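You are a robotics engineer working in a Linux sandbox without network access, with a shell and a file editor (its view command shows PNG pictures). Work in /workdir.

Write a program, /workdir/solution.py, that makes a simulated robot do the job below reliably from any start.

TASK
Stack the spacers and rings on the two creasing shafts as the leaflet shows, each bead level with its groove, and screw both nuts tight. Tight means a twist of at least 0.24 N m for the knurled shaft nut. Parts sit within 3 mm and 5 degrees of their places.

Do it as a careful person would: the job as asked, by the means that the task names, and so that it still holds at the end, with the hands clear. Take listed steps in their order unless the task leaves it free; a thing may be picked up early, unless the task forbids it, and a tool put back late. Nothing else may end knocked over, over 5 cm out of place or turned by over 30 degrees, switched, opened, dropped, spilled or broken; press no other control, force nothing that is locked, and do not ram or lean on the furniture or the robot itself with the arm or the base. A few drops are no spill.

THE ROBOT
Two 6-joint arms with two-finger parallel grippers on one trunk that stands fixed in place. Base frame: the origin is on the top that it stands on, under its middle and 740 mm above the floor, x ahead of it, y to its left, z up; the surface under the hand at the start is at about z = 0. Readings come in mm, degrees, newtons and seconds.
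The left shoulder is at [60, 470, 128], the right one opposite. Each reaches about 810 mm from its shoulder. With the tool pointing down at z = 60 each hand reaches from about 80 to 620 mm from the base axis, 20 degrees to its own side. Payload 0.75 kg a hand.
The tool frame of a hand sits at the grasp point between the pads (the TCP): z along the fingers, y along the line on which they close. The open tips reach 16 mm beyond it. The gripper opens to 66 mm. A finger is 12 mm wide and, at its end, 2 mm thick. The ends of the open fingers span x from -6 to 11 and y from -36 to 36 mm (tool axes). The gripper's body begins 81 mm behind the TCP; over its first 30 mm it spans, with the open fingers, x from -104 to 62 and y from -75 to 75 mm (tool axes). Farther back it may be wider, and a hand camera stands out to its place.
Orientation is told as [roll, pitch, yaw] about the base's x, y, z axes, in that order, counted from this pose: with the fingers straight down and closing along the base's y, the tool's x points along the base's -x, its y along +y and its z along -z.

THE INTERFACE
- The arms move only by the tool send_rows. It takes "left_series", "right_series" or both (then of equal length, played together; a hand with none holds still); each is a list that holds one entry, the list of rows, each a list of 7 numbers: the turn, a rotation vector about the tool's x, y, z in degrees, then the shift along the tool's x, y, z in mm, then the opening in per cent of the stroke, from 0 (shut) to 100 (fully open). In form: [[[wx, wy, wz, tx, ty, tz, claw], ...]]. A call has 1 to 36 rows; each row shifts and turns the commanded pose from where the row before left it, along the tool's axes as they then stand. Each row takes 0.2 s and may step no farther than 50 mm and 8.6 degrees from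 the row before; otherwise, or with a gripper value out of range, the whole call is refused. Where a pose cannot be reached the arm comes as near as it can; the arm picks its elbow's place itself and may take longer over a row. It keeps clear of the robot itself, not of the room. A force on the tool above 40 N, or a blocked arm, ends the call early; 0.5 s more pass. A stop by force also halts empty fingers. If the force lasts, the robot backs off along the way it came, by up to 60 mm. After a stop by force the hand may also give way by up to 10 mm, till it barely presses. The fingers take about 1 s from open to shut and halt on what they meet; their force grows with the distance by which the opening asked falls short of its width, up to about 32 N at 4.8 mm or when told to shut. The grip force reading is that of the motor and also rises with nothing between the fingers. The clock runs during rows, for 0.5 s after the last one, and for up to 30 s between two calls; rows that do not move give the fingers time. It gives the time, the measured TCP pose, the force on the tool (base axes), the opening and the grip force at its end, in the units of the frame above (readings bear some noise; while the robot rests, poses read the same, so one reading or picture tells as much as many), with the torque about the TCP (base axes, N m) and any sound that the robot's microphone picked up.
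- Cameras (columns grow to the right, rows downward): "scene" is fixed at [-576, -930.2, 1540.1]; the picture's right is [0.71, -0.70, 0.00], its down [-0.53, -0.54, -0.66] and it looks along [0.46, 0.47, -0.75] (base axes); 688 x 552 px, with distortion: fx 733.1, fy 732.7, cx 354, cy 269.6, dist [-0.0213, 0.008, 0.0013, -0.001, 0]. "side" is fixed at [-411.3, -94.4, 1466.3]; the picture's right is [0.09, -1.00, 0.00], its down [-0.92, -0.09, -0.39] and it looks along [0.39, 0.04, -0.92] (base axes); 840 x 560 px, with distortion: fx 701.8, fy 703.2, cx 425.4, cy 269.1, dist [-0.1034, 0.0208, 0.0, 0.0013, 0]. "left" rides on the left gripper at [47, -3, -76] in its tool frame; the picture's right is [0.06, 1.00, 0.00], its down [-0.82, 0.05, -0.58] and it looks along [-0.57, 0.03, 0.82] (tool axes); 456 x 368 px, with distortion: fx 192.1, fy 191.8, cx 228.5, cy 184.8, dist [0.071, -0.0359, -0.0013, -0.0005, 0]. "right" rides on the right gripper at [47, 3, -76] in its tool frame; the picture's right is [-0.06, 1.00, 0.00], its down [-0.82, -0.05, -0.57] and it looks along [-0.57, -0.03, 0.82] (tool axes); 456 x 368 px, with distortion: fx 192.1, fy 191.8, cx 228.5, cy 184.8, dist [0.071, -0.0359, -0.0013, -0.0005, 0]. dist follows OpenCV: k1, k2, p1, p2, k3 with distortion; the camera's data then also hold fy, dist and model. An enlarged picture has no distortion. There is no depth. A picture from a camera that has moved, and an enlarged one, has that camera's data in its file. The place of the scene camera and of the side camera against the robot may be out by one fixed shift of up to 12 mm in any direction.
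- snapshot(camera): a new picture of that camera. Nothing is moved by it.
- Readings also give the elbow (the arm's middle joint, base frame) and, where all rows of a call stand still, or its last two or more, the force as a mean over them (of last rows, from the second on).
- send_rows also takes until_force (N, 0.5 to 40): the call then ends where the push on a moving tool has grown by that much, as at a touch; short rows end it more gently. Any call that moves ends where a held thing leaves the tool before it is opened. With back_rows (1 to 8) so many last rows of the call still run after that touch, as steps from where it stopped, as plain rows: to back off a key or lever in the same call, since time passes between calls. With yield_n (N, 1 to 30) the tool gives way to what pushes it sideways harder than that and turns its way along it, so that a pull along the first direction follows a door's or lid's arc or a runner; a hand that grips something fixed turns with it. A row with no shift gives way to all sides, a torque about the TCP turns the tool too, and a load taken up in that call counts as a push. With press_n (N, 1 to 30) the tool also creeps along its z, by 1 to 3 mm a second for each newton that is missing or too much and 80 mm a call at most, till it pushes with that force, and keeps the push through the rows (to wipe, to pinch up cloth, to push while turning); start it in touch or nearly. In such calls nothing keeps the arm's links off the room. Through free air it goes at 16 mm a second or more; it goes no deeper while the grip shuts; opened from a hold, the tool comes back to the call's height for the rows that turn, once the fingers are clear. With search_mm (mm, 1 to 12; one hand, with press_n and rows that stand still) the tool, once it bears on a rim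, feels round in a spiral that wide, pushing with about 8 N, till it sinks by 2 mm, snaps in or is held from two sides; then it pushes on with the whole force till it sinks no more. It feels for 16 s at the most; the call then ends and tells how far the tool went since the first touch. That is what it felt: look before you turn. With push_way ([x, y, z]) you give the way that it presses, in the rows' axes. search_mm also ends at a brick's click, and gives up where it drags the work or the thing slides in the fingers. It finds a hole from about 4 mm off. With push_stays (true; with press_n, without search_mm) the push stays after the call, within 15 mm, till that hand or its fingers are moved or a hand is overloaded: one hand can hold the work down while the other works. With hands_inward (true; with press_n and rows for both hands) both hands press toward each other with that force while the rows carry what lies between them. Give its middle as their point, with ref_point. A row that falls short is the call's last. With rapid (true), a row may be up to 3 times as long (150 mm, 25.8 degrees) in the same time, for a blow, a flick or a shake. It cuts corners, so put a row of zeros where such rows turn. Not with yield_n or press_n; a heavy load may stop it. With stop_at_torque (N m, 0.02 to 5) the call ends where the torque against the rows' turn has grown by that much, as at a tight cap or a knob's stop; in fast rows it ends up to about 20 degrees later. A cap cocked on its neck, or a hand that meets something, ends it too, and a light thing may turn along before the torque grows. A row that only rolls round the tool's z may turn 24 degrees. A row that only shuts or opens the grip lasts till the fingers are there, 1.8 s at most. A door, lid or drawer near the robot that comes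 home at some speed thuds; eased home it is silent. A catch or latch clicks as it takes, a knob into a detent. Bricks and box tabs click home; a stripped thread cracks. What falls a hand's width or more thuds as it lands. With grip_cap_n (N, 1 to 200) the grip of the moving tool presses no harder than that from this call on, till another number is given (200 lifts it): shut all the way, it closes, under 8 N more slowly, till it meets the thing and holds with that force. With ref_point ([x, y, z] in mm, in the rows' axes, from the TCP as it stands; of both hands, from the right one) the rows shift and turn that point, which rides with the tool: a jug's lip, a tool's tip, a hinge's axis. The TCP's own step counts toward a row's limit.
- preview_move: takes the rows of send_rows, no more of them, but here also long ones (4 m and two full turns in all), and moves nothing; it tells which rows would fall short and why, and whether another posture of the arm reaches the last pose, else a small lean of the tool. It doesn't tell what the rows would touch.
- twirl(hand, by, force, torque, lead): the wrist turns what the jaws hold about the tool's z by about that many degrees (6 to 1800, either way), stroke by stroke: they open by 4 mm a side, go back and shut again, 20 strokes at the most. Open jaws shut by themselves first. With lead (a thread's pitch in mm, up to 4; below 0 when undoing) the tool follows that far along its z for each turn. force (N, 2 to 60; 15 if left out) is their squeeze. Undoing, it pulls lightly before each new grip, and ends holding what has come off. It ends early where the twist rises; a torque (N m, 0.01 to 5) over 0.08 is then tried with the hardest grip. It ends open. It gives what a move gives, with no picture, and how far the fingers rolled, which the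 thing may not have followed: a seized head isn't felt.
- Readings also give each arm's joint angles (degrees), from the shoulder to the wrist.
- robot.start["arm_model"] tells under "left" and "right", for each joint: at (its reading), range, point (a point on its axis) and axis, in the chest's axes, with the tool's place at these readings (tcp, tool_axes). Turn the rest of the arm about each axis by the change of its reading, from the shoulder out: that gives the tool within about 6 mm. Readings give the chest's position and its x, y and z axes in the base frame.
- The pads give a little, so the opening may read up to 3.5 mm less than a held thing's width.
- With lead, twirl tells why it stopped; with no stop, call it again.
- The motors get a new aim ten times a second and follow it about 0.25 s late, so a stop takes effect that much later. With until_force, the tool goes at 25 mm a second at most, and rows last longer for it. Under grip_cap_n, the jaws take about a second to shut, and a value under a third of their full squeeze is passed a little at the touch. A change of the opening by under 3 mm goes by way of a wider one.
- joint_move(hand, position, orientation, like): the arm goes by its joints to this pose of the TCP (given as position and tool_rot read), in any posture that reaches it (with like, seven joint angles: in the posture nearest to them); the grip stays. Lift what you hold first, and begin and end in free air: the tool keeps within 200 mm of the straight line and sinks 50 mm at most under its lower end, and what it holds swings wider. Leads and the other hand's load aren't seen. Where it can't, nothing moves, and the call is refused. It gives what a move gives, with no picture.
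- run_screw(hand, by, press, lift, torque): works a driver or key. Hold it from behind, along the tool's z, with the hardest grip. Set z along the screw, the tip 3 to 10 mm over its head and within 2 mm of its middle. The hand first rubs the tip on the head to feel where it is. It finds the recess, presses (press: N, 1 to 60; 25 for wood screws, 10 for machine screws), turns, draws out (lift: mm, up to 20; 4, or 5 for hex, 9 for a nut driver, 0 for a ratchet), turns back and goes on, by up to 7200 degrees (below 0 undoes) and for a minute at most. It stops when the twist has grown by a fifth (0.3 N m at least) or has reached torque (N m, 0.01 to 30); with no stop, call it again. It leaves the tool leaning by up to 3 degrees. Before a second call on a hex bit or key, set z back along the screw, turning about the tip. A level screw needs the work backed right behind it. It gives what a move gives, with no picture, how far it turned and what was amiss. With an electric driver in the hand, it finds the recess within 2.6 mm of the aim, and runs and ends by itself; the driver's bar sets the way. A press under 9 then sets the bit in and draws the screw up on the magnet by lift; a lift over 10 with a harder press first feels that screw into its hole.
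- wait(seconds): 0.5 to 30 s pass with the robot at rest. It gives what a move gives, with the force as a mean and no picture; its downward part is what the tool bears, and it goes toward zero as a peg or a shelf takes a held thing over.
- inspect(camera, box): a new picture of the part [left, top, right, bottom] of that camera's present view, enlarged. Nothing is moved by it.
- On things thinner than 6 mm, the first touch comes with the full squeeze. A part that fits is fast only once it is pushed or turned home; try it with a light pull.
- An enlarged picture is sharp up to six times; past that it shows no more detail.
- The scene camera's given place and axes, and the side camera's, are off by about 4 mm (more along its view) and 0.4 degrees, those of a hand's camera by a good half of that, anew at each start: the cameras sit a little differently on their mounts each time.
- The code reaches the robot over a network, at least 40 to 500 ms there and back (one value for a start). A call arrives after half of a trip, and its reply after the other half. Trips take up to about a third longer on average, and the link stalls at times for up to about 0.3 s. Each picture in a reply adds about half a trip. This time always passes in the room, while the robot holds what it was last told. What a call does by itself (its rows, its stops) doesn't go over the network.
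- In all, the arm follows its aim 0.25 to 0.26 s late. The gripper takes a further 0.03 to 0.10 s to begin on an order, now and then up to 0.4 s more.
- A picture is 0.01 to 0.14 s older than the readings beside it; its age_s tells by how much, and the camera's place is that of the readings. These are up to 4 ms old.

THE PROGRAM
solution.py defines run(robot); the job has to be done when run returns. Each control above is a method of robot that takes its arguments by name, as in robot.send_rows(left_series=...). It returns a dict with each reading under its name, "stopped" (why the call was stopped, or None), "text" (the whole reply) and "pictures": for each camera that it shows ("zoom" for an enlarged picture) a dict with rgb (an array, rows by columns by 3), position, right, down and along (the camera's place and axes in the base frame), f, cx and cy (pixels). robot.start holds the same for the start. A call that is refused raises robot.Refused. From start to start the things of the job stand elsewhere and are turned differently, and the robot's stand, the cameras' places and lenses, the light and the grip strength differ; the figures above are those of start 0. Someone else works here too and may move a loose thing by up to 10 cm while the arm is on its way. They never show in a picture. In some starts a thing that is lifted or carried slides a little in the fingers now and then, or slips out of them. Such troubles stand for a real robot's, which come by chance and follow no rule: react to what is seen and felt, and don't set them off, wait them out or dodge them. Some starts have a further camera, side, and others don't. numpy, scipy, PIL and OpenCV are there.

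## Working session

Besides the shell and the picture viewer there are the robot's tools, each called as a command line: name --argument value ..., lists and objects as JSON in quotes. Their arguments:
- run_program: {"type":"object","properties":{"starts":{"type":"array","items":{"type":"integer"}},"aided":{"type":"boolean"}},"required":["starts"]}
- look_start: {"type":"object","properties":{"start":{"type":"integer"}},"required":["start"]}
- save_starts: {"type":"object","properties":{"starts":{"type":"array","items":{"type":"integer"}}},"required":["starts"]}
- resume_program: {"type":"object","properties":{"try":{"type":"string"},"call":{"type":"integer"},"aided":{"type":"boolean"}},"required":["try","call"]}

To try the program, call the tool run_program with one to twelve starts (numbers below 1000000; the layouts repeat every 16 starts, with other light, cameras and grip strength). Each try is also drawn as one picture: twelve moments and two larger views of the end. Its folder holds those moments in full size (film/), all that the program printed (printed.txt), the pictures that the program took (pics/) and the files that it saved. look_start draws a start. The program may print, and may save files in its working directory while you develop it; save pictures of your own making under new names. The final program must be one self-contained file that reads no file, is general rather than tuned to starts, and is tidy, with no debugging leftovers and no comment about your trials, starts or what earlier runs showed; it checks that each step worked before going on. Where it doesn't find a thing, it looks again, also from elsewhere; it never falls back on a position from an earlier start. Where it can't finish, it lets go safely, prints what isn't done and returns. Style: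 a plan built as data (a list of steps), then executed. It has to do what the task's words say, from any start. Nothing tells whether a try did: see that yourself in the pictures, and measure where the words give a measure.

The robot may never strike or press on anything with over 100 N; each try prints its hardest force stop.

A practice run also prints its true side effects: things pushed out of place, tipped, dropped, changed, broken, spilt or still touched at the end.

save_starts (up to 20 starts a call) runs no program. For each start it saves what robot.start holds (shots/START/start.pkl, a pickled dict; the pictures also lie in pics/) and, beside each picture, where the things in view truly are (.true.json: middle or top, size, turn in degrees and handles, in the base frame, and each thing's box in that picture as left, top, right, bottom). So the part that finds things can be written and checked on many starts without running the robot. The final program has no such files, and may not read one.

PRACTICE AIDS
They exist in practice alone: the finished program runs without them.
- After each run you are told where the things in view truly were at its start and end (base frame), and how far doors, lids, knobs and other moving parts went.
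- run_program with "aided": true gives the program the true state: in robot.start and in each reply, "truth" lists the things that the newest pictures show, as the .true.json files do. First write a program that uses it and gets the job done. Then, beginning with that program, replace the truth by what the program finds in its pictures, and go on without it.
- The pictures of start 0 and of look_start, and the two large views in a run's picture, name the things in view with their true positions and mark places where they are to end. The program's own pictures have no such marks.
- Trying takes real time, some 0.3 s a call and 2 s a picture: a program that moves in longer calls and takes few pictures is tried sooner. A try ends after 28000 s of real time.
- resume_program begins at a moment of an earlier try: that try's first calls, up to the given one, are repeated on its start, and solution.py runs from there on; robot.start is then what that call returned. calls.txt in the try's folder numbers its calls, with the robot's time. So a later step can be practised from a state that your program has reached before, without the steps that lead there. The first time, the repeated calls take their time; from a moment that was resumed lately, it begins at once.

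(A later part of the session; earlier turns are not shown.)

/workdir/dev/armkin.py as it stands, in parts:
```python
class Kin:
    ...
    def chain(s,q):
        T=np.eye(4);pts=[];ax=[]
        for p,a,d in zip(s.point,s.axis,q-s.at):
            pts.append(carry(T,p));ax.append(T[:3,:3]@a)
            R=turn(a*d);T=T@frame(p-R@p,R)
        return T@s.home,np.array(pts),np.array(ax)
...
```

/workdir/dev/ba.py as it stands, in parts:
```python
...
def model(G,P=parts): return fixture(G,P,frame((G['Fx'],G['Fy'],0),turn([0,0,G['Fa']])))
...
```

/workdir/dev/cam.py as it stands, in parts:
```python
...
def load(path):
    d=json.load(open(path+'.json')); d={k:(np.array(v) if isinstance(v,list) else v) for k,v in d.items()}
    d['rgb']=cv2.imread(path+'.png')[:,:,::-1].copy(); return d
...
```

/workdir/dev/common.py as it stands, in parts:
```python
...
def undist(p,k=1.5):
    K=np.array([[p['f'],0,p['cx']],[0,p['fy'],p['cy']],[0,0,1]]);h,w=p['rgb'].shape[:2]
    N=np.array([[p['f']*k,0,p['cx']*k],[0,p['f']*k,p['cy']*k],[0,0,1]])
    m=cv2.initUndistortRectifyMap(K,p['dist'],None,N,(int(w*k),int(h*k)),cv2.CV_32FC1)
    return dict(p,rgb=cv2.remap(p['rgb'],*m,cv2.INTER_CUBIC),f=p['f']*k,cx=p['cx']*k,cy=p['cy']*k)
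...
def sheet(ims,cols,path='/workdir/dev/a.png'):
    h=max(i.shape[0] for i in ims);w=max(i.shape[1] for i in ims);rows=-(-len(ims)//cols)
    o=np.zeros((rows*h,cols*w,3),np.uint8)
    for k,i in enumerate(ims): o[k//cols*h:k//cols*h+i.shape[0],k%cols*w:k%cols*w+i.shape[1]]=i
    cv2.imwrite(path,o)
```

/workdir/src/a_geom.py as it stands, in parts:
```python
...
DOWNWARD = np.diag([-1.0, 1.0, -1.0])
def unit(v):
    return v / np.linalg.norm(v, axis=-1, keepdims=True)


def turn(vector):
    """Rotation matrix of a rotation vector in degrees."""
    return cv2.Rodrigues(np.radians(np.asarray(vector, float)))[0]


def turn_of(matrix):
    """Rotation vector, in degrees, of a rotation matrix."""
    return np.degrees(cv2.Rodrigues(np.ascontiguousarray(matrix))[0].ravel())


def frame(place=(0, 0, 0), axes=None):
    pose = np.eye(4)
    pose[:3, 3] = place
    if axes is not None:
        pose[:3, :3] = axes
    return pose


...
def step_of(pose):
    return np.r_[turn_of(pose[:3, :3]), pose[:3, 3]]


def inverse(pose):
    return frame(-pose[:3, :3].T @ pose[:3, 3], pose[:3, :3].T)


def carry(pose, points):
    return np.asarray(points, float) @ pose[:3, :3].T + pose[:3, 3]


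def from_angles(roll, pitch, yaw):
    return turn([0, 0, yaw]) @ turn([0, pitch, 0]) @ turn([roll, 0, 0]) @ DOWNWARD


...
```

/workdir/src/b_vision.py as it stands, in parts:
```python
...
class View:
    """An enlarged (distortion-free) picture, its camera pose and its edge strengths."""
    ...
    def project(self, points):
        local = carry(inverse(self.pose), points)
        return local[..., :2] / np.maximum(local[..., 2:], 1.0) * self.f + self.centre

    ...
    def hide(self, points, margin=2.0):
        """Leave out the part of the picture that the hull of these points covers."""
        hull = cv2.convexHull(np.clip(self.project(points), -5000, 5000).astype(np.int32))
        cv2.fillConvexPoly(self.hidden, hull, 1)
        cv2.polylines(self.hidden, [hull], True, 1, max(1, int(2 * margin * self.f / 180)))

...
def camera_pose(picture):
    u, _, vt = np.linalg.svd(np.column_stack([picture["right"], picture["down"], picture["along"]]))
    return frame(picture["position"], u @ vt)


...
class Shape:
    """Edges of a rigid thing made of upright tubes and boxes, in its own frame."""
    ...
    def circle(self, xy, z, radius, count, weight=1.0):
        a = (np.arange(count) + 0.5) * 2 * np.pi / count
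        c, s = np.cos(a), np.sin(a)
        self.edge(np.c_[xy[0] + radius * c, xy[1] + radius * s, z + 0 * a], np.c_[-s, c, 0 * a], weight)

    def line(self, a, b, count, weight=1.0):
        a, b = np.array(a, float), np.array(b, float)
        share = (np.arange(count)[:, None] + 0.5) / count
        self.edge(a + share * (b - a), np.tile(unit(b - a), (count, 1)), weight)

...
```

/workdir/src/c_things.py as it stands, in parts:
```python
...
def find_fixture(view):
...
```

View /workdir/dev/a.png

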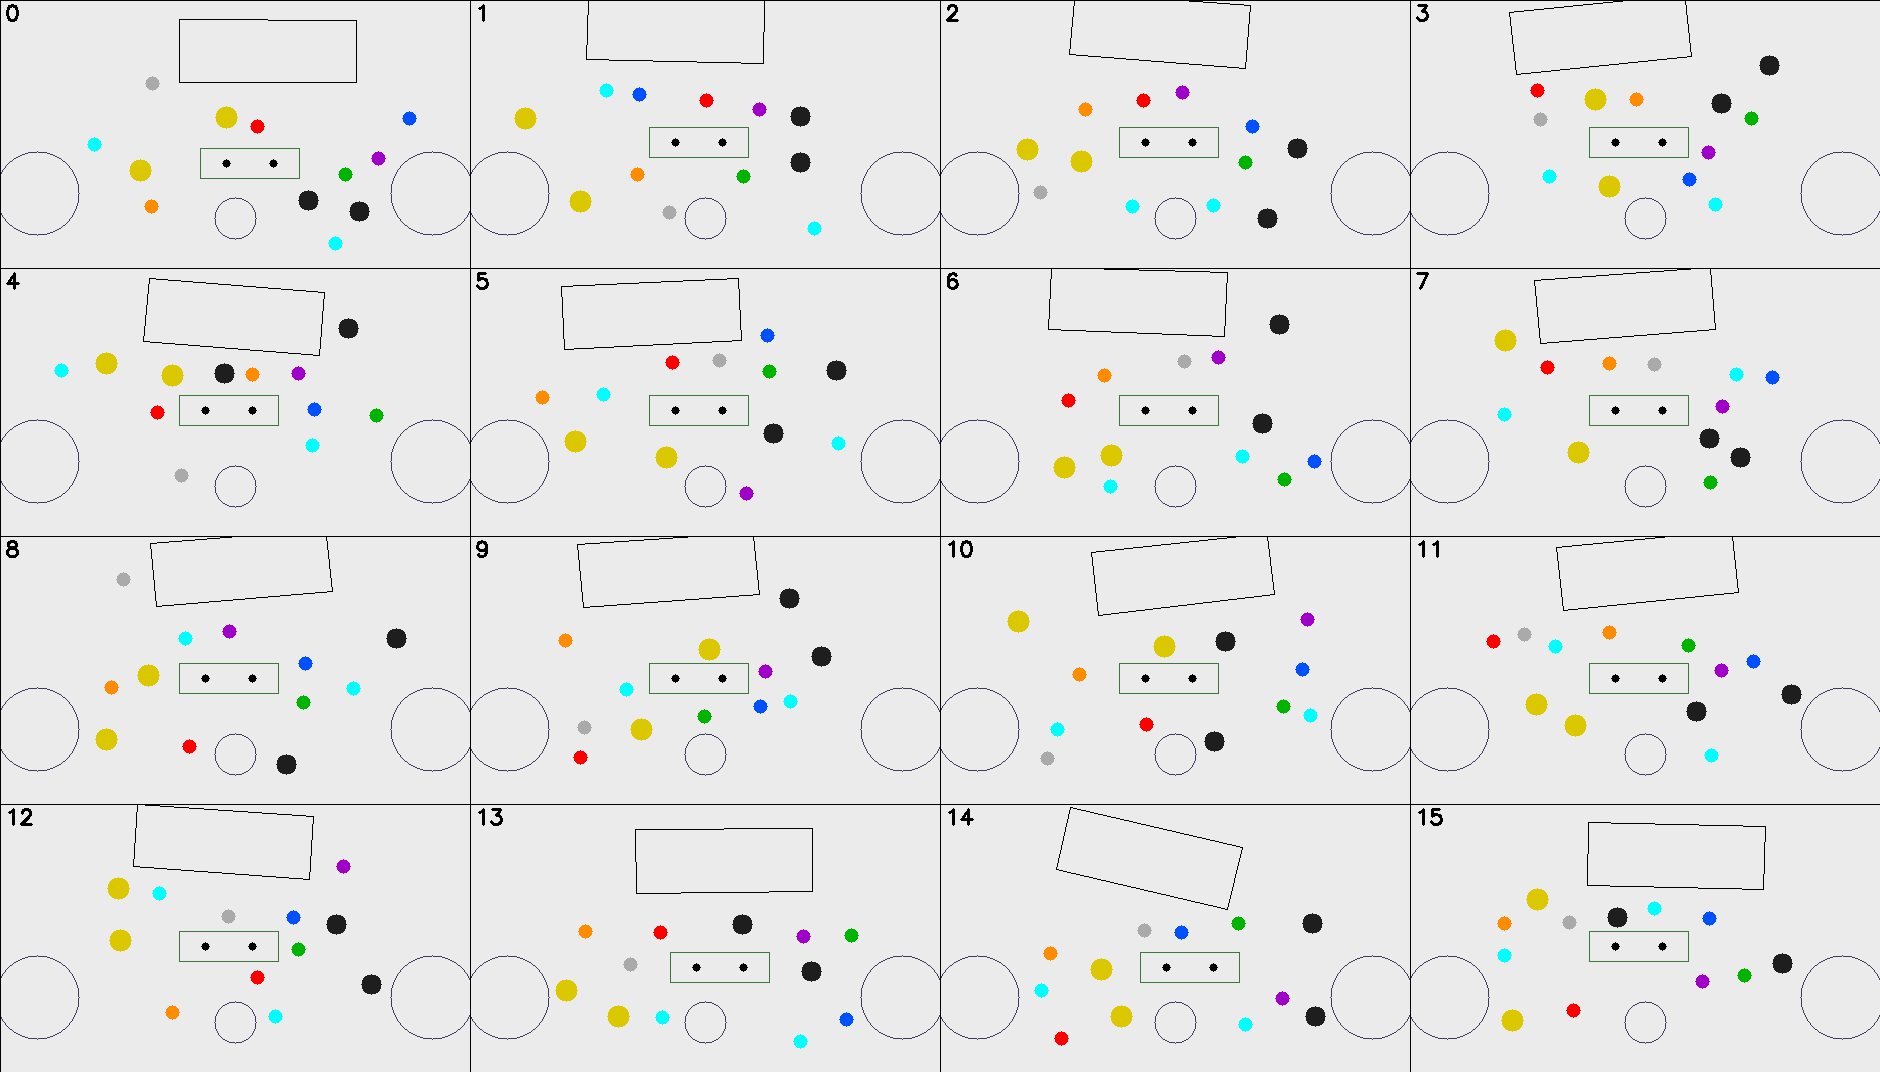

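```bash
cd /workdir; cat > src/d_arm.py <<'E'
# ---------------------------------------------------------------- the arms

JOINTS = [0, 1, 3, 4, 5, 6]
PLAY = np.array([0.36, 1.15, 0.8, 1.15, 0.8, 0.44])   # how far each joint's aim can turn while friction holds it
SAG = np.array([0.0, -0.7, -0.4, 0.0, 0.0, 0.0])
STROKE = 66.0


class Trouble(Exception):
    """A step did not work out."""


class Chain:
    """An arm's joints as the robot describes them."""

    def __init__(self, model, chest):
        self.at = np.array(model["at"])[JOINTS]
        self.range = np.array(model["range"])[JOINTS]
        self.points = np.array(model["point"])[JOINTS] + chest
        self.axes = unit(np.array(model["axis"])[JOINTS])
        self.home = frame(np.array(model["tcp"]) + chest, squared_up(np.array(model["tool_axes"]).T))
        self.shoulder = self.points[1]

    def links(self, q):
        """The tool's pose, and each joint's point and axis."""
        pose, points, axes = np.eye(4), [], []
        for point, axis, angle in zip(self.points, self.axes, q - self.at):
            points.append(carry(pose, point))
            axes.append(pose[:3, :3] @ axis)
            rotation = turn(axis * angle)
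            pose = pose @ frame(point - rotation @ point, rotation)
        return pose @ self.home, np.array(points), np.array(axes)

    def tool(self, q):
        return self.links(q)[0]

    def solve(self, pose, q):
        """The joint angles near q that bring the tool to the pose, or as near as they can."""
        q = np.array(q, float)
        for _ in range(25):
            now, points, axes = self.links(q)
            miss = np.r_[turn_of(pose[:3, :3] @ now[:3, :3].T), pose[:3, 3] - now[:3, 3]]
            rates = np.vstack([axes.T, np.radians(np.cross(axes, now[:3, 3] - points)).T])
            step = np.linalg.solve(rates.T @ rates + 1e-4 * np.eye(6), rates.T @ miss)
            size = np.abs(step).max()
            q += step * min(1.0, 20 / max(size, 1e-9))
            if size < 2e-3:
                break
        return q


def finger_edges(width):
    shape = Shape()
    for k in (1, -1):
        near, far = (8.53, k * width / 2, 15.25), (-0.93, k * width / 2, 15.25)
        shape.line(near, far, 10, 2.0)
        shape.line(far, (-10.4, k * width / 2, -40), 30)
        shape.line((8.53, k * (width / 2 + 2.5), 15.25), (16.3, k * (width / 2 + 9.4), -15), 20)
    return shape


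def finger_hull(width, k):
    corners = [(9, 0, 16), (9, 3, 16), (-1.5, 0, 16), (-1.5, 3, 16), (16.5, 0, -15), (16.5, 10, -15),
               (20, 0, -45), (-17, 0, -75), (20, 45, -45), (-17, 45, -75), (20, 70, -45)]
    return np.array([(x, k * (width / 2 + y), z) for x, y, z in corners])


class Arm:
    """One arm. Its poses are true ones: readings corrected by what its camera has shown."""

    def __init__(self, robot, name):
        self.robot, self.name = robot, name
        self.chain = Chain(robot.start["arm_model"][name], np.array(robot.start["chest position"]))
        self.side = np.sign(self.chain.shoulder[1])
        self.lens = Lens(robot.start["pictures"][name])
        self.mount = inverse(self.reading_in(robot.start)) @ camera_pose(robot.start["pictures"][name])
        self.offsets, self.shift = np.zeros(6), np.zeros(3)
        self.remount, self.touchup = np.eye(4), np.eye(4)
        self.opening, self.sag = STROKE, SAG.copy()
        self.read(robot.start)
        self.aim = self.q.copy()

    def reading_in(self, reply):
        return frame(reply[self.name + "_position"], from_angles(*reply[self.name + "_tool_rot"]))

    def read(self, reply):
        self.reading = self.reading_in(reply)
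        self.q = self.chain.solve(self.reading, np.array(reply[self.name + "_joint angles"])[JOINTS])
        self.width = reply[self.name + "_gripper_width"]
        self.force = np.array(reply[self.name + "_force"])

    def resume(self, reply):
        """Take up a reply after which the robot's own aim for the arm is not known."""
        self.read(reply)
        self.aim = self.q + self.sag

    def pose_at(self, q):
        return self.touchup @ frame(self.shift) @ self.chain.tool(q + self.offsets)

    @property
    def pose(self):
        return self.pose_at(self.q)

    def joints_for(self, pose, near=None):
        near = self.q if near is None else near
        return self.chain.solve(frame(-self.shift) @ inverse(self.touchup) @ pose, near + self.offsets) - self.offsets

    def follow(self, path, **options):
        """Lead the joints along the path, each aimed ahead by its sag and friction."""
        lead, last, aims = self.aim - self.q - self.sag, self.q, []
        for q in path:
            lead = np.clip(lead + 12 * (q - last), -PLAY / 2, PLAY / 2)
            aims.append(q + self.sag + lead)
            last = q
        before = self.q
        for first in range(0, len(aims), 35):
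            batch = aims[first:first + 35]
            poses = [self.chain.tool(q) for q in [self.aim] + batch]
            rows = [[*step_of(inverse(a) @ b), 100 * self.opening / STROKE] for a, b in zip(poses, poses[1:])]
            reply = self.send(rows, **options)
            if reply["stopped"]:
                self.resume(reply)
                return reply
            self.aim = batch[-1]
        lag = self.aim - self.q
        slid = (np.abs(self.q - before) > 0.08) & (np.abs(lead) > 0.499 * PLAY)
        self.sag = np.where(slid, lag - lead, np.clip(self.sag, lag - PLAY / 2, lag + PLAY / 2))
        return reply

    def send(self, rows, **options):
        rows = [[round(float(value), 4) for value in row] for row in rows]
        reply = self.robot.send_rows(**{self.name + "_series": [rows]}, **options)
        self.read(reply)
        return reply

    def swing_path(self, start, goal):
        """Joint angles from start to goal, easing in and out, in steps that a row can take."""
        poses = [self.chain.tool(q) for q in np.linspace(start, goal, 9)]
        steps = np.array([step_of(inverse(a) @ b) for a, b in zip(poses, poses[1:])])
        rows = 8 * max(np.linalg.norm(steps[:, :3], axis=1).max() / 7, np.linalg.norm(steps[:, 3:], axis=1).max() / 36)
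        return [start + share * (goal - start) for share in eased(rows)]

    def swing_to(self, goal):
        return self.follow(self.swing_path(self.q, goal))

    def slide(self, pose, pace=20.0, **options):
        """Move the tool straight to the pose, at most pace mm a row."""
        start, path = self.pose, [self.q]
        spin, way = turn_of(start[:3, :3].T @ pose[:3, :3]), pose[:3, 3] - start[:3, 3]
        for share in eased(max(np.linalg.norm(way) / pace, np.linalg.norm(spin) / 6)):
            between = frame(start[:3, 3] + share * way, start[:3, :3] @ turn(share * spin))
            path.append(self.joints_for(between, path[-1]))
        return self.follow(path[1:], **options)

    def settle(self, pose, within=0.6, tries=6):
        """Creep up on the pose until the readings agree with it; tells whether they do."""
        for _ in range(tries):
            miss = step_of(inverse(self.pose) @ pose)
            if np.linalg.norm(miss[3:]) < within and np.linalg.norm(miss[:3]) < within:
                return True
            if self.slide(pose, 8)["stopped"]:
                break
        return False

    def set_opening(self, width):
        self.opening = float(np.clip(width, 0, STROKE))
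        return self.send([[0, 0, 0, 0, 0, 0, 100 * self.opening / STROKE]])

    def look(self, points=None):
        """A picture from the hand, narrowed to the given points, with the fingers left out."""
        pose = self.pose
        local = None if points is None else carry(inverse(pose @ self.remount @ self.mount), points)
        picture = self.robot.inspect(camera=self.name, box=self.lens.box(local))["pictures"]["zoom"]
        view = View(picture, pose @ self.remount @ inverse(self.reading) @ camera_pose(picture))
        for k in (1, -1):
            view.hide(carry(pose, finger_hull(self.width, k)), 1.0)
        return view


def eased(rows):
    """Shares of a way that takes this many rows at full pace, with a soft start and end."""
    if rows <= 0.5:
        return np.ones(1)
    pace = np.r_[0.4, np.ones(int(np.ceil(rows)) - 1), 0.5, 0.15]
    return np.cumsum(pace) / pace.sum()


E
python3 - <<'E'
import re
p='/workdir/src/a_geom.py';s=open(p).read()
s=s.replace('''def frame(place''','''def squared_up(axes):
    u, _, vt = np.linalg.svd(axes)
    return u @ vt


def frame(place''')
open(p,'w').write(s)
p='/workdir/src/b_vision.py';s=open(p).read()
s=s.replace('''    u, _, vt = np.linalg.svd(np.column_stack([picture["right"], picture["down"], picture["along"]]))
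    return frame(picture["position"], u @ vt)
''','''    axes = np.column_stack([picture["right"], picture["down"], picture["along"]])
    return frame(picture["position"], squared_up(axes))


class Lens:
    """Tells which box of a camera's plain picture shows given points."""

    def __init__(self, picture):
        self.size = np.array(picture["rgb"].shape[1::-1], float)
        self.f, self.centre = picture["f"], np.array([picture["cx"], picture["cy"]])
        self.bend = picture.get("dist", (0.0,))[0]

    def box(self, local=None):
        """A box of the picture's own proportions round points in the camera's frame, or all of it."""
        middle, half = self.size / 2, self.size / 2
        if local is not None:
            flat = np.clip(local[:, :2] / np.maximum(local[:, 2:], 1.0), -1.3, 1.3)
            pixels = flat * (1 + self.bend * (flat * flat).sum(1, keepdims=True)) * self.f + self.centre
            half = half * np.clip((np.ptp(pixels, axis=0) / self.size).max(), 1 / 6, 1)
            middle = np.clip((pixels.min(0) + pixels.max(0)) / 2, half, self.size - half)
        return [int(round(value)) for value in (*(middle - half), *(middle + half))]
''')
open(p,'w').write(s)
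E
cat > build.sh <<'E'
#!/bin/bash
# usage: build.sh [main file]
cd /workdir; cat src/[a-y]_*.py ${1:-src/z_main.py} > solution.py; python3 -m py_compile solution.py && wc -l solution.py
E
chmod +x build.sh; mkdir -p exp
cat > exp/e1.py <<'E'
import pickle
np.set_printoptions(precision=2,suppress=True,linewidth=200)
def hand_axes(heading, yaw=0, lean=0):
    return turn([0,0,heading+yaw]) @ turn([0,-lean,0]) @ DOWNWARD
def run(robot):
    arms={h:Arm(robot,h) for h in('left','right')};log=[]
    for a in arms.values():
        P=frame((300,470*a.side,325),DOWNWARD);r=a.swing_to(a.joints_for(P));print(step_of(inverse(a.pose)@P),a.sag)
    print(r['text'])
    for a in arms.values():
        s=a.side
        for p,yaw,lean in [((180,15+55*s,235),0,0),((170,15+55*s,225),50,0),((190,15+55*s,225),-50,0),((180,15+110*s,210),0,25),((180,15-45*s,215),0,25),((180,15+60*s,200),0,0)]:
            d=np.array(p)-a.chain.shoulder;P=frame(p,hand_axes(np.degrees(np.arctan2(d[1],d[0])),yaw,lean))
            a.swing_to(a.joints_for(P));e=[step_of(inverse(a.pose)@P)]
            for i in range(3): a.slide(P,8);e.append(step_of(inverse(a.pose)@P))
            print(a.name,[(round(float(np.linalg.norm(x[:3])),1),round(float(np.linalg.norm(x[3:])),1)) for x in e],a.sag)
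            log.append((a.name,a.q.copy(),a.reading,robot.inspect(camera=a.name,box=a.lens.box())['pictures']['zoom']))
        for d in ((2,0,0),(-2,0,0),(0,1,0),(0,-1,0),(0,0,-3),(0,0,2),(0,0,20)):
            P=frame(d)@P;e=[]
            for i in range(3): a.slide(P,8);e.append(a.pose[:3,3]-P[:3,3])
            print(d,np.array(e).ravel().round(1))
        a.swing_to(a.joints_for(frame((300,470*a.side,325),DOWNWARD)))
    a=arms['left'];sil=[]
    cam=robot.start['pictures']['side'];L=Lens(cam);C=camera_pose(cam)
    a.swing_to(a.joints_for(frame((250,150,280),hand_axes(-60,0,40))))
    for roll in (0,90,-90):
        v=unit(np.array((230,60,290))-C[:3,3]);z=unit(np.cross(v,np.cross((0.3,-1,0),v)));x=-v if False else v;y=np.cross(z,x)
        P=frame((260,-20,300),np.column_stack([x,y,z])@turn([0,0,roll]))
        r=a.swing_to(a.joints_for(P));a.settle(P);print(r['stopped'],a.q)
        pts=carry(P,[(i,j,k) for i in(-110,110) for j in(-110,110) for k in(20,-260)])
        sil.append((a.q.copy(),a.reading,robot.inspect(camera='side',box=L.box(carry(inverse(C),pts)))['pictures']['zoom']))
    pickle.dump((log,sil,robot.start),open('log.pkl','wb'))
E
./build.sh exp/e1.py
```

```text
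746 solution.py
```

run_program --starts '[3]'

```text
start 3: the program ran to its end; ended at 158 s after 131 calls; force stops 0; side effects: none; picture: runs/006_start3/film.png
truly, at the start (base frame, mm): blue spacer middle [93.0, -106.0, 7.0], turned 107.0 degrees; brass bead ring middle [282.0, 118.0, 7.0], turned -143.0 degrees; silver spacer middle [235.0, 250.0, 21.0], turned -55.0 degrees; brass bead ring middle [75.0, 84.0, 7.0], turned -38.0 degrees; orange spacer middle [282.0, 21.0, 12.0], turned -41.0 degrees; red spacer middle [305.0, 256.0, 5.0], turned -87.0 degrees; black groove ring middle [365.0, -297.0, 11.0], turned 145.0 degrees; purple spacer middle [157.0, -150.0, 17.0], turned -140.0 degrees; black groove ring middle [273.0, -181.0, 11.0], turned 120.0 degrees; green spacer middle [238.0, -252.0, 10.0], turned -160.0 degrees; knurled shaft nut middle [100.0, 227.0, 8.0], turned 33.0 degrees; knurled shaft nut middle [33.0, -167.0, 8.0], turned -53.0 degrees; rubber feed roller middle [252.0, -635.0, 24.0], turned 180.0 degrees; roller rest middle [215.0, -635.0, 14.0], turned -90.0 degrees; brass glue roller middle [180.0, -641.0, 25.0], turned 180.0 degrees; glue trough middle [70.0, -645.0, 14.0], turned -90.0 degrees
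truly, at the end (base frame, mm): blue spacer middle [93.0, -106.0, 7.0], turned 107.0 degrees; brass bead ring middle [282.0, 118.0, 7.0], turned -143.0 degrees; silver spacer middle [235.0, 250.0, 21.0], turned -55.0 degrees; brass bead ring middle [75.0, 84.0, 7.0], turned -38.0 degrees; orange spacer middle [282.0, 21.0, 12.0], turned -41.0 degrees; red spacer middle [305.0, 256.0, 5.0], turned -87.0 degrees; black groove ring middle [365.0, -297.0, 11.0], turned 145.0 degrees; purple spacer middle [157.0, -150.0, 17.0], turned -140.0 degrees; black groove ring middle [273.0, -181.0, 11.0], turned 120.0 degrees; green spacer middle [238.0, -252.0, 10.0], turned -160.0 degrees; knurled shaft nut middle [100.0, 227.0, 8.0], turned 33.0 degrees; knurled shaft nut middle [33.0, -167.0, 8.0], turned -53.0 degrees; leaflet middle [458.0, 117.0, 133.0], turned -84.0 degrees; rubber feed roller middle [252.0, -635.0, 24.0], turned 180.0 degrees; roller rest middle [215.0, -635.0, 14.0], turned -90.0 degrees; brass glue roller middle [180.0, -641.0, 25.0], turned 180.0 degrees
: [298.9, -468.8, 330.1]
right_tool_rot: [0.2, -1.3, 0.1]
right_force: [6.7, 0.6, 7.0]
right_ft_torque: [-0.1, 0.31, -0.04]
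right_gripper_width: 66.0
right_grasp_force: 0.0
right_joint angles: [0.1, -20.4, 0.0, 91.0, 0.2, 108.1, 0.1]
right_elbow: [9.7, -470.0, 432.5]
right joints allow a turn about the tool's z of: [170.0, -170.0]
chest position: [0.1, 0.1, 127.8]
chest axes: [[1.0, 0.0, 0.0], [0.0, 1.0, 0.0], [0.0, 0.0, 1.0]]
left [(1.1, 6.0), (0.3, 2.2), (0.5, 2.0), (0.7, 2.3)] [-0.24 -0.97 -0.04  0.3  -0.25 -0.05]
left [(0.5, 1.1), (0.5, 2.3), (0.4, 1.8), (0.4, 1.6)] [-0.07 -0.6  -0.19  0.26 -0.35  0.06]
left [(0.3, 1.6), (0.6, 2.1), (0.2, 1.4), (0.2, 1.4)] [-0.19 -0.81 -0.08  0.27 -0.62 -0.08]
left [(1.0, 2.7), (0.7, 1.8), (0.4, 0.9), (1.1, 3.4)] [-0.   -0.36 -0.27  1.09 -0.27 -0.27]
left [(1.1, 6.0), (0.8, 4.1), (0.5, 3.4), (0.9, 4.0)] [-0.11 -0.7  -0.37  1.25 -0.31 -0.23]
left [(1.1, 4.1), (1.1, 5.1), (1.2, 5.8), (1.1, 4.5)] [ 0.01 -0.65 -0.34  0.95 -0.42 -0.36]
(2, 0, 0) [-1.8 -1.9  1.1  1.7  1.3 -0.4 -1.3 -1.6 -1.1]
(-2, 0, 0) [ 2.   0.8 -0.5 -2.6 -1.7  0.1  2.5  2.4  0.2]
(0, 1, 0) [-3.1 -1.4  1.   2.5  0.2 -1.1 -2.7  0.5  1.4]
(0, -1, 0) [ 3.6 -0.5  1.3 -4.1 -0.3 -0.3  4.3  0.  -1.3]
(0, 0, -3) [-3.2 -1.6 -0.1  1.9  2.7 -0.9 -2.4 -2.3  0.5]
(0, 0, 2) [ 3.8  2.8  1.8 -2.9 -3.2 -0.   1.5  2.8 -1. ]
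(0, 0, 20) [-2.1 -1.  -0.2  2.1  2.2 -0.5 -3.4  0.7 -0.4]
right [(1.8, 8.2), (1.0, 4.3), (0.6, 2.1), (0.8, 3.4)] [-0.21 -1.25 -0.4   0.59  0.25 -0.18]
right [(0.7, 2.9), (0.7, 3.0), (0.7, 4.1), (1.0, 4.1)] [-0.22 -1.23 -0.3   0.33 -0.2  -0.05]
right [(0.8, 5.2), (0.9, 4.2), (0.7, 3.8), (0.7, 2.8)] [-0.1  -1.03 -0.49  0.28 -0.21 -0.19]
right [(1.3, 5.9), (1.0, 4.0), (0.9, 3.5), (1.0, 3.5)] [-0.09 -0.64 -0.36  0.43 -0.49  0.11]
right [(0.7, 2.4), (0.5, 2.9), (0.6, 3.8), (0.7, 4.7)] [-0.2  -1.23 -0.59  0.47 -0.08 -0.01]
right [(0.9, 4.4), (1.0, 4.6), (0.6, 5.2), (0.9, 3.7)] [-0.1  -1.02 -0.23  0.38  0.33 -0.35]
(2, 0, 0) [ 2.2 -3.   1.4 -3.4  1.6 -0.1  3.  -2.4 -0.4]
(-2, 0, 0) [-3.   2.6 -1.2  4.  -2.9 -0.7 -3.2  4.2  1.7]
(0, 1, 0) [ 2.1 -3.2 -0.7 -2.1  1.4  0.6  1.8  0.2  0.7]
(0, -1, 0) [-2.3 -0.9 -1.7  2.2  0.8  0.8 -2.7 -1.7  1.3]
(0, 0, -3) [ 3.3  1.3 -0.1 -3.9 -0.4 -3.1  5.3  0.6  1.4]
(0, 0, 2) [-4.9 -1.1  0.3  3.8  0.9  1.3 -3.5 -0.7 -1.6]
(0, 0, 20) [ 1.9 -1.4  0.2 -1.9  3.5  0.4  1.8 -3.2 -1.8]
None [ 63.04   1.75 116.7  -23.11 -36.2   -5.44]
None [ 63.05   2.01 116.78 -22.51 -36.23 -95.66]
None [  58.42    1.97  114.54  -38.36  -34.89 -175.23]
```

```bash
cd /workdir; cat > exp/e2.py <<'E'
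import pickle
np.set_printoptions(precision=2,suppress=True,linewidth=200)
def hand_axes(heading, yaw=0, lean=0):
    return turn([0,0,heading+yaw]) @ turn([0,-lean,0]) @ DOWNWARD
def run(robot):
    arms={h:Arm(robot,h) for h in('left','right')};log=[]
    for a in arms.values():
        P=frame((300,470*a.side,325),DOWNWARD);r=a.swing_to(a.joints_for(P))
    for a in arms.values():
        s=a.side
        p=(180,15+55*s,235)
        d=np.array(p)-a.chain.shoulder;P=frame(p,hand_axes(np.degrees(np.arctan2(d[1],d[0])),0,0))
        a.swing_to(a.joints_for(P));q0=a.q+SAG
        def to(d,n=1):
            qs=np.linspace(a.aim,q0+d,n+1);ps=[a.chain.tool(q) for q in qs]
            a.send([[*step_of(inverse(x)@y),100] for x,y in zip(ps,ps[1:])]);a.aim=qs[-1];log.append((a.name,d,a.q-q0))
        seq=list(np.arange(0,1.3,.15))+list(np.arange(1.2,-1.3,-.15))+list(np.arange(-1.2,0.1,.15))
        for d in seq: to(d)
        for d in (.5,.5,-.5,-.5,.8,.8,-.8,-.8,1.2,1.2,-1.2,-1.2): to(d)
        for d in (.8,.8,-.8,-.8): to(d,4)
        for i in range(2): a.read(robot.wait(seconds=3));log.append((a.name,d,a.q-q0))
        a.swing_to(a.joints_for(frame((300,470*a.side,325),DOWNWARD)))
    pickle.dump(log,open('log.pkl','wb'))
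E
./build.sh exp/e2.py
```

```text
737 solution.py
```

run_program --starts '[3]'

```text
start 3: the program ran to its end; ended at 123 s after 112 calls; force stops 0; side effects: none; picture: runs/007_start3/film.png
truly, at the start (base frame, mm): blue spacer middle [93.0, -106.0, 7.0], turned 107.0 degrees; brass bead ring middle [282.0, 118.0, 7.0], turned -143.0 degrees; silver spacer middle [235.0, 250.0, 21.0], turned -55.0 degrees; brass bead ring middle [75.0, 84.0, 7.0], turned -38.0 degrees; orange spacer middle [282.0, 21.0, 12.0], turned -41.0 degrees; red spacer middle [305.0, 256.0, 5.0], turned -87.0 degrees; black groove ring middle [365.0, -297.0, 11.0], turned 145.0 degrees; purple spacer middle [157.0, -150.0, 17.0], turned -140.0 degrees; black groove ring middle [273.0, -181.0, 11.0], turned 120.0 degrees; green spacer middle [238.0, -252.0, 10.0], turned -160.0 degrees; knurled shaft nut middle [100.0, 227.0, 8.0], turned 33.0 degrees; knurled shaft nut middle [33.0, -167.0, 8.0], turned -53.0 degrees; rubber feed roller middle [252.0, -635.0, 24.0], turned 180.0 degrees; roller rest middle [215.0, -635.0, 14.0], turned -90.0 degrees; brass glue roller middle [180.0, -641.0, 25.0], turned 180.0 degrees; glue trough middle [70.0, -645.0, 14.0], turned -90.0 degrees
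truly, at the end (base frame, mm): blue spacer middle [93.0, -106.0, 7.0], turned 107.0 degrees; brass bead ring middle [282.0, 118.0, 7.0], turned -143.0 degrees; silver spacer middle [235.0, 250.0, 21.0], turned -55.0 degrees; brass bead ring middle [75.0, 84.0, 7.0], turned -38.0 degrees; orange spacer middle [282.0, 21.0, 12.0], turned -41.0 degrees; red spacer middle [305.0, 256.0, 5.0], turned -87.0 degrees; black groove ring middle [365.0, -297.0, 11.0], turned 145.0 degrees; purple spacer middle [157.0, -150.0, 17.0], turned -140.0 degrees; black groove ring middle [273.0, -181.0, 11.0], turned 120.0 degrees; green spacer middle [238.0, -252.0, 10.0], turned -160.0 degrees; knurled shaft nut middle [100.0, 227.0, 8.0], turned 33.0 degrees; knurled shaft nut middle [33.0, -167.0, 8.0], turned -53.0 degrees; rubber feed roller middle [252.0, -635.0, 24.0], turned 180.0 degrees; roller rest middle [215.0, -635.0, 14.0], turned -90.0 degrees; brass glue roller middle [180.0, -641.0, 25.0], turned 180.0 degrees; glue trough middle [70.0, -645.0, 14.0], turned -90.0 degrees
```

```bash
cd /workdir/dev; python3 - <<'E'
from common import *
log=pickle.load(open('../runs/007_start3/log.pkl','rb'))
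L=[l for l in log if l[0]=='left'];R=[l for l in log if l[0]=='right']
for a,b in zip(L,R): print(f'{a[1]:5.2f}',a[2],b[2])
E
```

```text
 0.00 [ 0.14  0.74  0.42 -0.7  -0.05 -0.02] [-0.01  0.77  0.28 -0.5   0.05  0.02]
 0.15 [ 0.24  0.67  0.39 -0.7   0.24  0.08] [ 0.06  0.76  0.27 -0.5   0.06  0.09]
 0.30 [ 0.5   0.68  0.45 -0.7   0.17  0.44] [ 0.15  0.77  0.34 -0.5   0.19  0.28]
 0.45 [ 0.51  0.72  0.7  -0.39  0.18  0.47] [ 0.49  1.01  0.52 -0.38  0.59  0.52]
 0.60 [ 0.61  0.8   0.77 -0.08  0.34  0.7 ] [ 0.71  1.07  0.49 -0.37  0.67  0.74]
 0.75 [ 0.8   0.93  0.74 -0.17  0.85  0.87] [ 0.72  0.97  0.7  -0.07  0.56  0.8 ]
 0.90 [0.83 0.89 1.16 0.14 0.76 0.94] [ 1.01  1.11  0.86 -0.05  0.76  1.09]
 1.05 [1.09 1.2  1.07 0.16 0.94 1.29] [1.09 1.14 1.05 0.16 0.84 1.2 ]
 1.20 [1.23 1.52 1.29 0.29 1.31 1.44] [1.15 1.34 1.25 0.48 1.13 1.29]
 1.20 [1.24 1.53 1.28 0.3  1.3  1.56] [1.16 1.33 1.31 0.49 1.09 1.31]
 1.05 [1.27 1.56 1.26 0.19 1.29 1.38] [1.16 1.76 1.12 0.5  1.44 1.3 ]
 0.90 [1.13 1.58 1.23 0.38 1.3  1.25] [1.16 1.7  1.21 0.39 1.32 1.29]
 0.75 [1.03 1.61 1.21 0.37 1.09 1.16] [1.15 1.71 1.17 0.09 1.15 1.23]
 0.60 [0.91 1.62 1.08 0.15 0.81 1.01] [0.89 1.64 1.25 0.06 0.83 0.98]
 0.45 [0.72 1.56 1.08 0.04 0.77 0.71] [ 0.74  1.7   0.92 -0.06  0.6   0.72]
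 0.30 [ 0.68  1.54  1.07 -0.37  0.5   0.64] [ 0.52  1.67  0.22 -0.28  0.73  0.46]
 0.15 [ 0.48  1.46  0.68 -0.39  0.16  0.34] [ 0.37  1.62  0.27 -0.4   0.61  0.19]
 0.00 [ 0.4   1.46  0.4  -0.5   0.25  0.15] [ 0.32  1.68  0.11 -0.5   0.31  0.15]
-0.15 [ 0.37  1.26  0.37 -0.9   0.07  0.1 ] [ 0.06  1.59  0.21 -0.51  0.1  -0.11]
-0.30 [ 0.14  1.15  0.29 -0.9  -0.24 -0.03] [-0.    1.28  0.21 -0.81 -0.2  -0.2 ]
-0.45 [-0.01  1.11 -0.1  -1.   -0.22 -0.09] [-0.27  1.29 -0.04 -0.82 -0.18 -0.57]
-0.60 [-0.21  0.91 -0.17 -1.1  -0.45 -0.29] [-0.38  1.04 -0.14 -1.01 -0.43 -0.7 ]
-0.75 [-0.3   0.9  -0.4  -1.4  -0.32 -0.51] [-0.58  1.   -0.54 -1.01 -0.3  -0.91]
-0.90 [-0.5   0.69 -0.44 -1.5  -0.47 -0.61] [-0.6   0.99 -0.58 -1.51 -0.46 -0.89]
-1.05 [-0.72  0.62 -0.81 -1.49 -0.64 -0.83] [-0.66  0.86 -0.6  -1.71 -0.62 -0.97]
-1.20 [-0.73  0.49 -0.95 -1.78 -0.68 -0.95] [-1.02  0.58 -0.76 -1.69 -0.89 -1.31]
-1.20 [-0.73  0.5  -1.04 -1.78 -0.6  -0.95] [-1.03  0.54 -0.78 -1.69 -0.93 -1.31]
-1.05 [-0.75  0.46 -0.98 -1.78 -0.72 -0.97] [-0.94  0.42 -0.66 -1.78 -1.14 -1.33]
-0.90 [-0.75  0.45 -0.89 -1.78 -0.8  -0.97] [-0.93  0.43 -0.67 -1.68 -1.13 -1.21]
-0.75 [-0.75  0.44 -0.9  -1.58 -0.77 -0.75] [-0.66  0.42 -0.68 -1.59 -0.89 -1.03]
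-0.60 [-0.43  0.43 -0.8  -1.6  -0.55 -0.45] [-0.57  0.37 -0.5  -1.6  -0.52 -0.86]
-0.45 [-0.28  0.38 -0.52 -1.5  -0.57 -0.19] [-0.33  0.36 -0.33 -1.3  -0.55 -0.58]
-0.30 [-0.12  0.39 -0.52 -1.31 -0.07 -0.03] [-0.31  0.4  -0.21 -0.9  -0.5  -0.41]
-0.15 [-0.09  0.36 -0.49 -1.    0.03  0.03] [ 0.04  0.33 -0.01 -0.9  -0.53 -0.16]
-0.00 [ 0.05  0.41 -0.17 -0.8   0.05 -0.02] [ 0.07  0.5  -0.15 -0.91  0.05 -0.06]
 0.50 [ 0.64  0.79  0.13 -0.39  0.4   0.6 ] [ 0.62  0.87  0.21 -0.49  0.45  0.54]
 0.50 [ 0.6   0.76  0.23 -0.29  0.33  0.57] [ 0.63  0.93  0.14 -0.49  0.54  0.55]
-0.50 [-0.12  0.72  0.01 -1.   -0.14 -0.2 ] [-0.19  0.97 -0.18 -0.81  0.11 -0.21]
-0.50 [-0.15  0.69 -0.06 -1.   -0.14 -0.23] [-0.21  0.95 -0.22 -0.81  0.06 -0.22]
 0.80 [ 0.92  1.25  0.09 -0.08  0.98  0.8 ] [ 1.24  1.24  0.31 -0.25  0.69  1.19]
 0.80 [ 0.94  1.26  0.12 -0.07  1.03  0.82] [ 1.25  1.25  0.38 -0.25  0.7   1.19]
-0.80 [-0.53  1.02 -0.57 -1.2  -0.16 -0.52] [-0.36  1.21 -0.4  -1.41 -0.33 -0.44]
-0.80 [-0.56  0.76 -0.46 -1.3  -0.43 -0.56] [-0.34  1.08 -0.34 -1.41 -0.46 -0.41]
 1.20 [1.33 1.21 1.21 0.28 1.19 1.44] [1.24 1.6  0.96 0.37 0.96 1.17]
 1.20 [1.33 1.18 1.36 0.29 1.17 1.55] [1.24 1.59 1.19 0.38 0.94 1.17]
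-1.20 [-0.86  0.16 -0.49 -1.79 -0.61 -0.79] [-0.87  0.95 -1.08 -1.8  -0.63 -0.98]
-1.20 [-0.89  0.03 -0.44 -1.78 -0.83 -0.81] [-0.9   0.73 -0.95 -1.8  -0.83 -1.  ]
 0.80 [0.74 0.81 0.75 0.12 0.45 0.75] [ 0.79  1.24  0.2  -0.07  0.97  0.66]
 0.80 [0.79 0.89 0.74 0.13 0.58 0.89] [ 0.8   1.34  0.14 -0.07  1.14  0.66]
-0.80 [-0.46  0.8  -0.45 -1.3  -0.37 -0.65] [-0.21  1.   -0.61 -1.41 -0.31 -0.39]
-0.80 [-0.45  0.7  -0.56 -1.4  -0.47 -0.65] [-0.32  0.73 -0.57 -1.41 -0.58 -0.38]
-0.80 [-0.46  0.65 -0.65 -1.39 -0.52 -0.66] [-0.33  0.6  -0.54 -1.4  -0.68 -0.39]
-0.80 [-0.47  0.6  -0.73 -1.39 -0.49 -0.58] [-0.39  0.54 -0.55 -1.4  -0.72 -0.44]
```

```bash
cd /workdir/dev; python3 - <<'E'
from common import *
log,sil,st=pickle.load(open('../runs/006_start3/log.pkl','rb'))
L5,_=pickle.load(open('../runs/005_start3/log.pkl','rb'))
a=Chain(st['arm_model']['left'],np.array(st['chest position']))
D=[];E=[]
for l in L5:
    if l['h']!='left': continue
    r=l['r'];qj=np.array(r['left_joint angles'])[JOINTS];T=frame(r['left_position'],from_angles(*r['left_tool_rot']))
    D.append(a.solve(T,qj)-qj);E.append(step_of(inverse(a.tool(qj))@T))
print(np.mean(D,0),np.std(D,0),np.std(E,0))
# camera pose vs reading
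M=[step_of(inverse(frame(l['r']['left_position'],from_angles(*l['r']['left_tool_rot'])))@camera_pose(l['pic'])) for l in L5 if l['h']=='left' and l['pic']['f']<200]
print(np.mean(M,0),np.std(M,0))
log=pickle.load(open('../runs/007_start3/log.pkl','rb'))
for h in('left','right'):
    a=Chain(st['arm_model'][h],np.array(st['chest position']))
    s=1 if h=='left' else -1
    p=(180,15+55*s,235);d=np.array(p)-a.shoulder;P=frame(p,turn([0,0,np.degrees(np.arctan2(d[1],d[0]))])@DOWNWARD)
    q0=a.solve(P,a.at)
    X=np.array([step_of(inverse(P)@a.tool(q0+l[2])) for l in log if l[0]==h])
    if h=='left':print(X[:36])
    print(np.std(np.diff(X[:36],2,axis=0),0)/6**.5)
E
```

```text
[ 0.02  0.03 -0.09 -0.01  0.05  0.03] [0.04 0.08 0.13 0.04 0.08 0.05] [0.03 0.07 0.06 0.18 0.25 0.3 ]
[-28.08 -26.57  83.7   46.37  -2.69 -76.65] [0.11 0.12 0.04 0.28 0.34 0.6 ]
[[-0.7   1.1   0.11 -0.22  1.41  7.51]
 [-0.7   1.3   0.11  0.83  0.68  6.9 ]
 [-0.7   1.3   0.01  0.77 -1.21  7.3 ]
 [-0.4   1.61  0.01  1.54 -2.34  8.88]
 [-0.11  1.91 -0.09  2.19 -4.13  9.76]
 [-0.21  2.51 -0.09  3.65 -5.15 10.44]
 [ 0.09  2.81 -0.09  4.79 -6.49 12.32]
 [ 0.09  3.22 -0.19  4.65 -8.4  14.1 ]
 [ 0.19  4.12 -0.19  6.15 -9.84 17.37]
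 [ 0.2   4.12 -0.29  6.08 -9.96 17.47]
 [ 0.09  4.12 -0.09  5.93 -9.8  17.57]
 [ 0.29  4.11 -0.1   5.81 -9.42 17.56]
 [ 0.29  3.91 -0.1   4.98 -8.73 17.67]
 [ 0.09  3.51 -0.09  3.54 -7.07 17.19]
 [-0.01  3.41  0.01  3.43 -5.34 16.8 ]
 [-0.41  3.11  0.02  2.51 -3.63 16.63]
 [-0.41  2.3   0.11  0.16 -2.14 14.15]
 [-0.51  2.1   0.21 -0.46 -1.17 12.66]
 [-0.9   1.7   0.22 -0.83  0.39 11.09]
 [-0.9   1.2   0.11 -1.99  2.13  9.91]
 [-1.    0.8   0.01 -3.07  3.59  7.62]
 [-1.1   0.3  -0.   -3.73  5.37  5.75]
 [-1.4   0.19  0.1  -3.94  7.09  4.46]
 [-1.5  -0.21 -0.01 -4.18  8.89  2.68]
 [-1.49 -0.81 -0.02 -5.74 10.52  0.2 ]
 [-1.79 -1.11  0.08 -6.07 11.57 -1.48]
 [-1.79 -1.11  0.08 -6.07 11.57 -1.88]
 [-1.79 -1.21  0.08 -6.22 11.74 -1.88]
 [-1.79 -1.21  0.07 -6.22 11.73 -1.48]
 [-1.59 -1.21 -0.12 -6.12 11.04 -1.59]
 [-1.6  -0.9  -0.12 -5.1   8.73 -1.1 ]
 [-1.5  -0.7  -0.21 -4.25  7.32 -0.  ]
 [-1.3  -0.2  -0.2  -2.54  5.43  0.07]
 [-1.   -0.1  -0.2  -2.04  4.12  0.06]
 [-0.8   0.3   0.   -1.09  2.41  2.14]
 [-0.41  1.31  0.01  0.35 -3.31  6.39]]
[0.09 0.13 0.05 0.36 0.38 0.44]
[0.09 0.16 0.04 0.31 0.64 0.68]
```

```bash
cd /workdir/dev; python3 - <<'E'
from common import *
L5,st=pickle.load(open('../runs/005_start3/log.pkl','rb'))
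for h in('left','right'):
  a=Chain(st['arm_model'][h],np.array(st['chest position']))
  A=[];B=[];C=[]
  for l in L5:
    if l['h']!=h or l['pic']['f']>200: continue
    r=l['r'];qj=np.array(r[h+'_joint angles'])[JOINTS];T=frame(r[h+'_position'],from_angles(*r[h+'_tool_rot']));K=camera_pose(l['pic']);J=a.tool(qj)
    A.append(step_of(inverse(J)@T));B.append(step_of(inverse(J)@K));C.append(step_of(inverse(T)@K))
  print(np.std(A,0),np.std(B,0),np.std(C,0))
  print(np.c_[np.array(A)[:,3:],np.array(B)[:,3:]][:14])
print({k:v for k,v in L5[3]['pic'].items() if k!='rgb'})
print(L5[3]['r'].keys())
for i in(4,5,6): print(L5[i]['pic']['position'],L5[i]['pic'].get('age_s'),L5[i]['r']['left_position'])
E
```

```text
[0.03 0.07 0.05 0.18 0.25 0.31] [0.12 0.12 0.06 0.28 0.5  0.65] [0.11 0.12 0.04 0.28 0.34 0.6 ]
[[  0.09  -0.26  -0.63  46.76  -3.98 -76.75]
 [  0.26  -0.34   0.28  46.08  -3.45 -76.47]
 [  0.3   -0.13  -0.11  46.45  -2.69 -76.67]
 [ -0.46  -0.5    0.15  45.88  -3.08 -76.45]
 [ -0.27   0.14  -0.25  46.09  -2.46 -76.75]
 [ -0.2   -0.26  -0.55  46.24  -3.07 -77.02]
 [ -0.03   0.05  -0.76  46.17  -2.54 -77.1 ]
 [ -0.25   0.14   0.02  46.01  -2.5  -76.45]
 [  0.1   -0.27  -0.38  46.41  -3.21 -77.04]
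 [ -0.28  -0.28   0.05  46.07  -2.86 -76.39]
 [  0.04  -0.2   -0.08  46.31  -3.17 -76.47]
 [ -0.03  -0.38  -0.18  46.77  -3.63 -76.75]
 [ -0.25   0.09  -0.11  46.57  -1.74 -76.34]
 [ -0.24   0.24   0.42  47.14  -1.81 -76.15]]
[0.04 0.04 0.05 0.21 0.25 0.24] [0.05 0.05 0.05 0.34 0.29 0.23] [0.05 0.04 0.03 0.31 0.21 0.14]
[[ -0.25  -0.06  -0.18  47.56   2.76 -76.1 ]
 [  0.11  -0.3   -0.11  47.67   3.19 -76.15]
 [  0.03   0.24  -0.42  47.1    3.53 -76.29]
 [ -0.08  -0.07   0.12  47.14   3.29 -75.99]
 [  0.46  -0.29  -0.32  47.55   3.33 -76.42]
 [ -0.03  -0.26   0.21  47.04   3.42 -75.91]
 [  0.25   0.19  -0.38  47.28   3.46 -76.1 ]
 [  0.53  -0.13  -0.18  47.6    3.18 -76.26]
 [  0.44  -0.01  -0.47  47.51   3.25 -76.28]
 [  0.06   0.21  -0.57  47.33   3.67 -76.51]
 [  0.12   0.2   -0.47  47.81   3.4  -76.5 ]
 [  0.09   0.16  -0.34  47.91   2.73 -76.37]
 [ -0.23   0.12  -0.26  46.4    3.61 -76.33]
 [ -0.13   0.1    0.16  46.36   2.99 -75.96]]
{'position': array([165.9, 110.9, 304.7]), 'right': array([0.95, 0.31, 0.01]), 'down': array([ 0.25, -0.79,  0.56]), 'along': array([ 0.18, -0.53, -0.83]), 'f': 177.5, 'cx': 227.3, 'cy': 184.6, 'age_s': 0.103}
dict_keys(['stopped', 'time_s', 'left_position', 'left_tool_rot', 'left_force', 'left_ft_torque', 'left_gripper_width', 'left_grasp_force', 'left_joint angles', 'left_elbow', 'right_position', 'right_tool_rot', 'right_force', 'right_ft_torque', 'right_gripper_width', 'right_grasp_force', 'right_joint angles', 'right_elbow', "left joints allow a turn about the tool's z of", 'chest position', 'chest axes', 'truth', 'pictures'])
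[166.3 109.6 275.8] 0.129 [181.2, 66.5, 198.8]
[166.3 109.6 275.8] 0.099 [181.2, 66.5, 198.8]
[166.3 109.6 275.8] 0.116 [181.2, 66.5, 198.8]
```

```bash
cd /workdir; sed -i 's/lead + 12 \* (q - last)/lead + FLIP * (q - last)/; s/^STROKE = 66.0/STROKE = 66.0\nFLIP = 4.0/' src/d_arm.py
cat > exp/e3.py <<'E'
import pickle
np.set_printoptions(precision=1,suppress=True,linewidth=200)
def hand_axes(heading, yaw=0, lean=0):
    return turn([0,0,heading+yaw]) @ turn([0,-lean,0]) @ DOWNWARD
def run(robot):
    global FLIP
    arms={h:Arm(robot,h) for h in('left','right')};log=[]
    for a in arms.values():
        P=frame((300,470*a.side,325),DOWNWARD);r=a.swing_to(a.joints_for(P))
    for a in arms.values():
        s=a.side
        p=(180,15+55*s,235)
        d=np.array(p)-a.chain.shoulder;P=frame(p,hand_axes(np.degrees(np.arctan2(d[1],d[0])),0,0))
        a.swing_to(a.joints_for(P))
        B=np.array([.3,1.2,.4,.3,.35,.15])
        for sc,fl in((0.01,1),(.5,2),(.5,6),(.9,2),(.9,6)):
            PLAY[:]=B*sc;FLIP=fl;rng=np.random.default_rng(1);E=[]
            for k in range(9):
                T=frame(rng.normal(size=3)*(3,15,6)[k%3])@P;e=[]
                for i in range(4):
                    a.slide(T,8);m=a.pose[:3,3]-T[:3,3];e.append((np.linalg.norm(m[:2]),abs(m[2]),np.linalg.norm(step_of(inverse(a.pose)@T)[:3])))
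                E.append(e)
            print(a.name,sc,fl,*np.sqrt(np.mean(np.square(E),0)).T)
        a.swing_to(a.joints_for(frame((300,470*a.side,325),DOWNWARD)))
E
./build.sh exp/e3.py; cd dev; cat > sil.py <<'E'
from common import *
log,sil,st=pickle.load(open('../runs/006_start3/log.pkl','rb'))
ch=Chain(st['arm_model']['left'],np.array(st['chest position']))
v=View(undist(st['pictures']['side'],1.3));f=find_fixture(v);C=frame((180,15,0))@inverse(f.pose);print(f.score)
ims=[]
for q,T,pic in sil:
    v=View(pic);v.pose=C@v.pose;P=ch.tool(q+[-1.2,-.3,-.1,3.8,.9,7.0])
    im=cv2.resize(v.rgb[:,:,::-1],None,fx=1.2,fy=1.2);im=(255*(im/255.)**.55).astype(np.uint8)
    e=carry(inverse(P),v.place);ax=0 if abs(e[1])>abs(e[0]) else 1
    def pt(a,z):
        x=np.zeros(3);x[ax]=a;x[2]=z;return tuple((v.project(carry(P,x))*1.2).astype(int))
    for a in range(-100,101,20):
        for z in range(-240,21,20): cv2.circle(im,pt(a,z),2 if (a==0 or z%100==0) else 1,(0,255,0),-1)
        cv2.putText(im,str(a),pt(a,30),0,.4,(0,0,255))
    for z in range(-240,21,40): cv2.putText(im,str(z),pt(115,z),0,.4,(0,0,255))
    cv2.putText(im,'xy'[ax],(10,30),0,1,(0,0,255));ims.append(im)
sheet(ims[:2],2)
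E
python3 sil.py
```

```text
739 solution.py
0.8440717252764051
```

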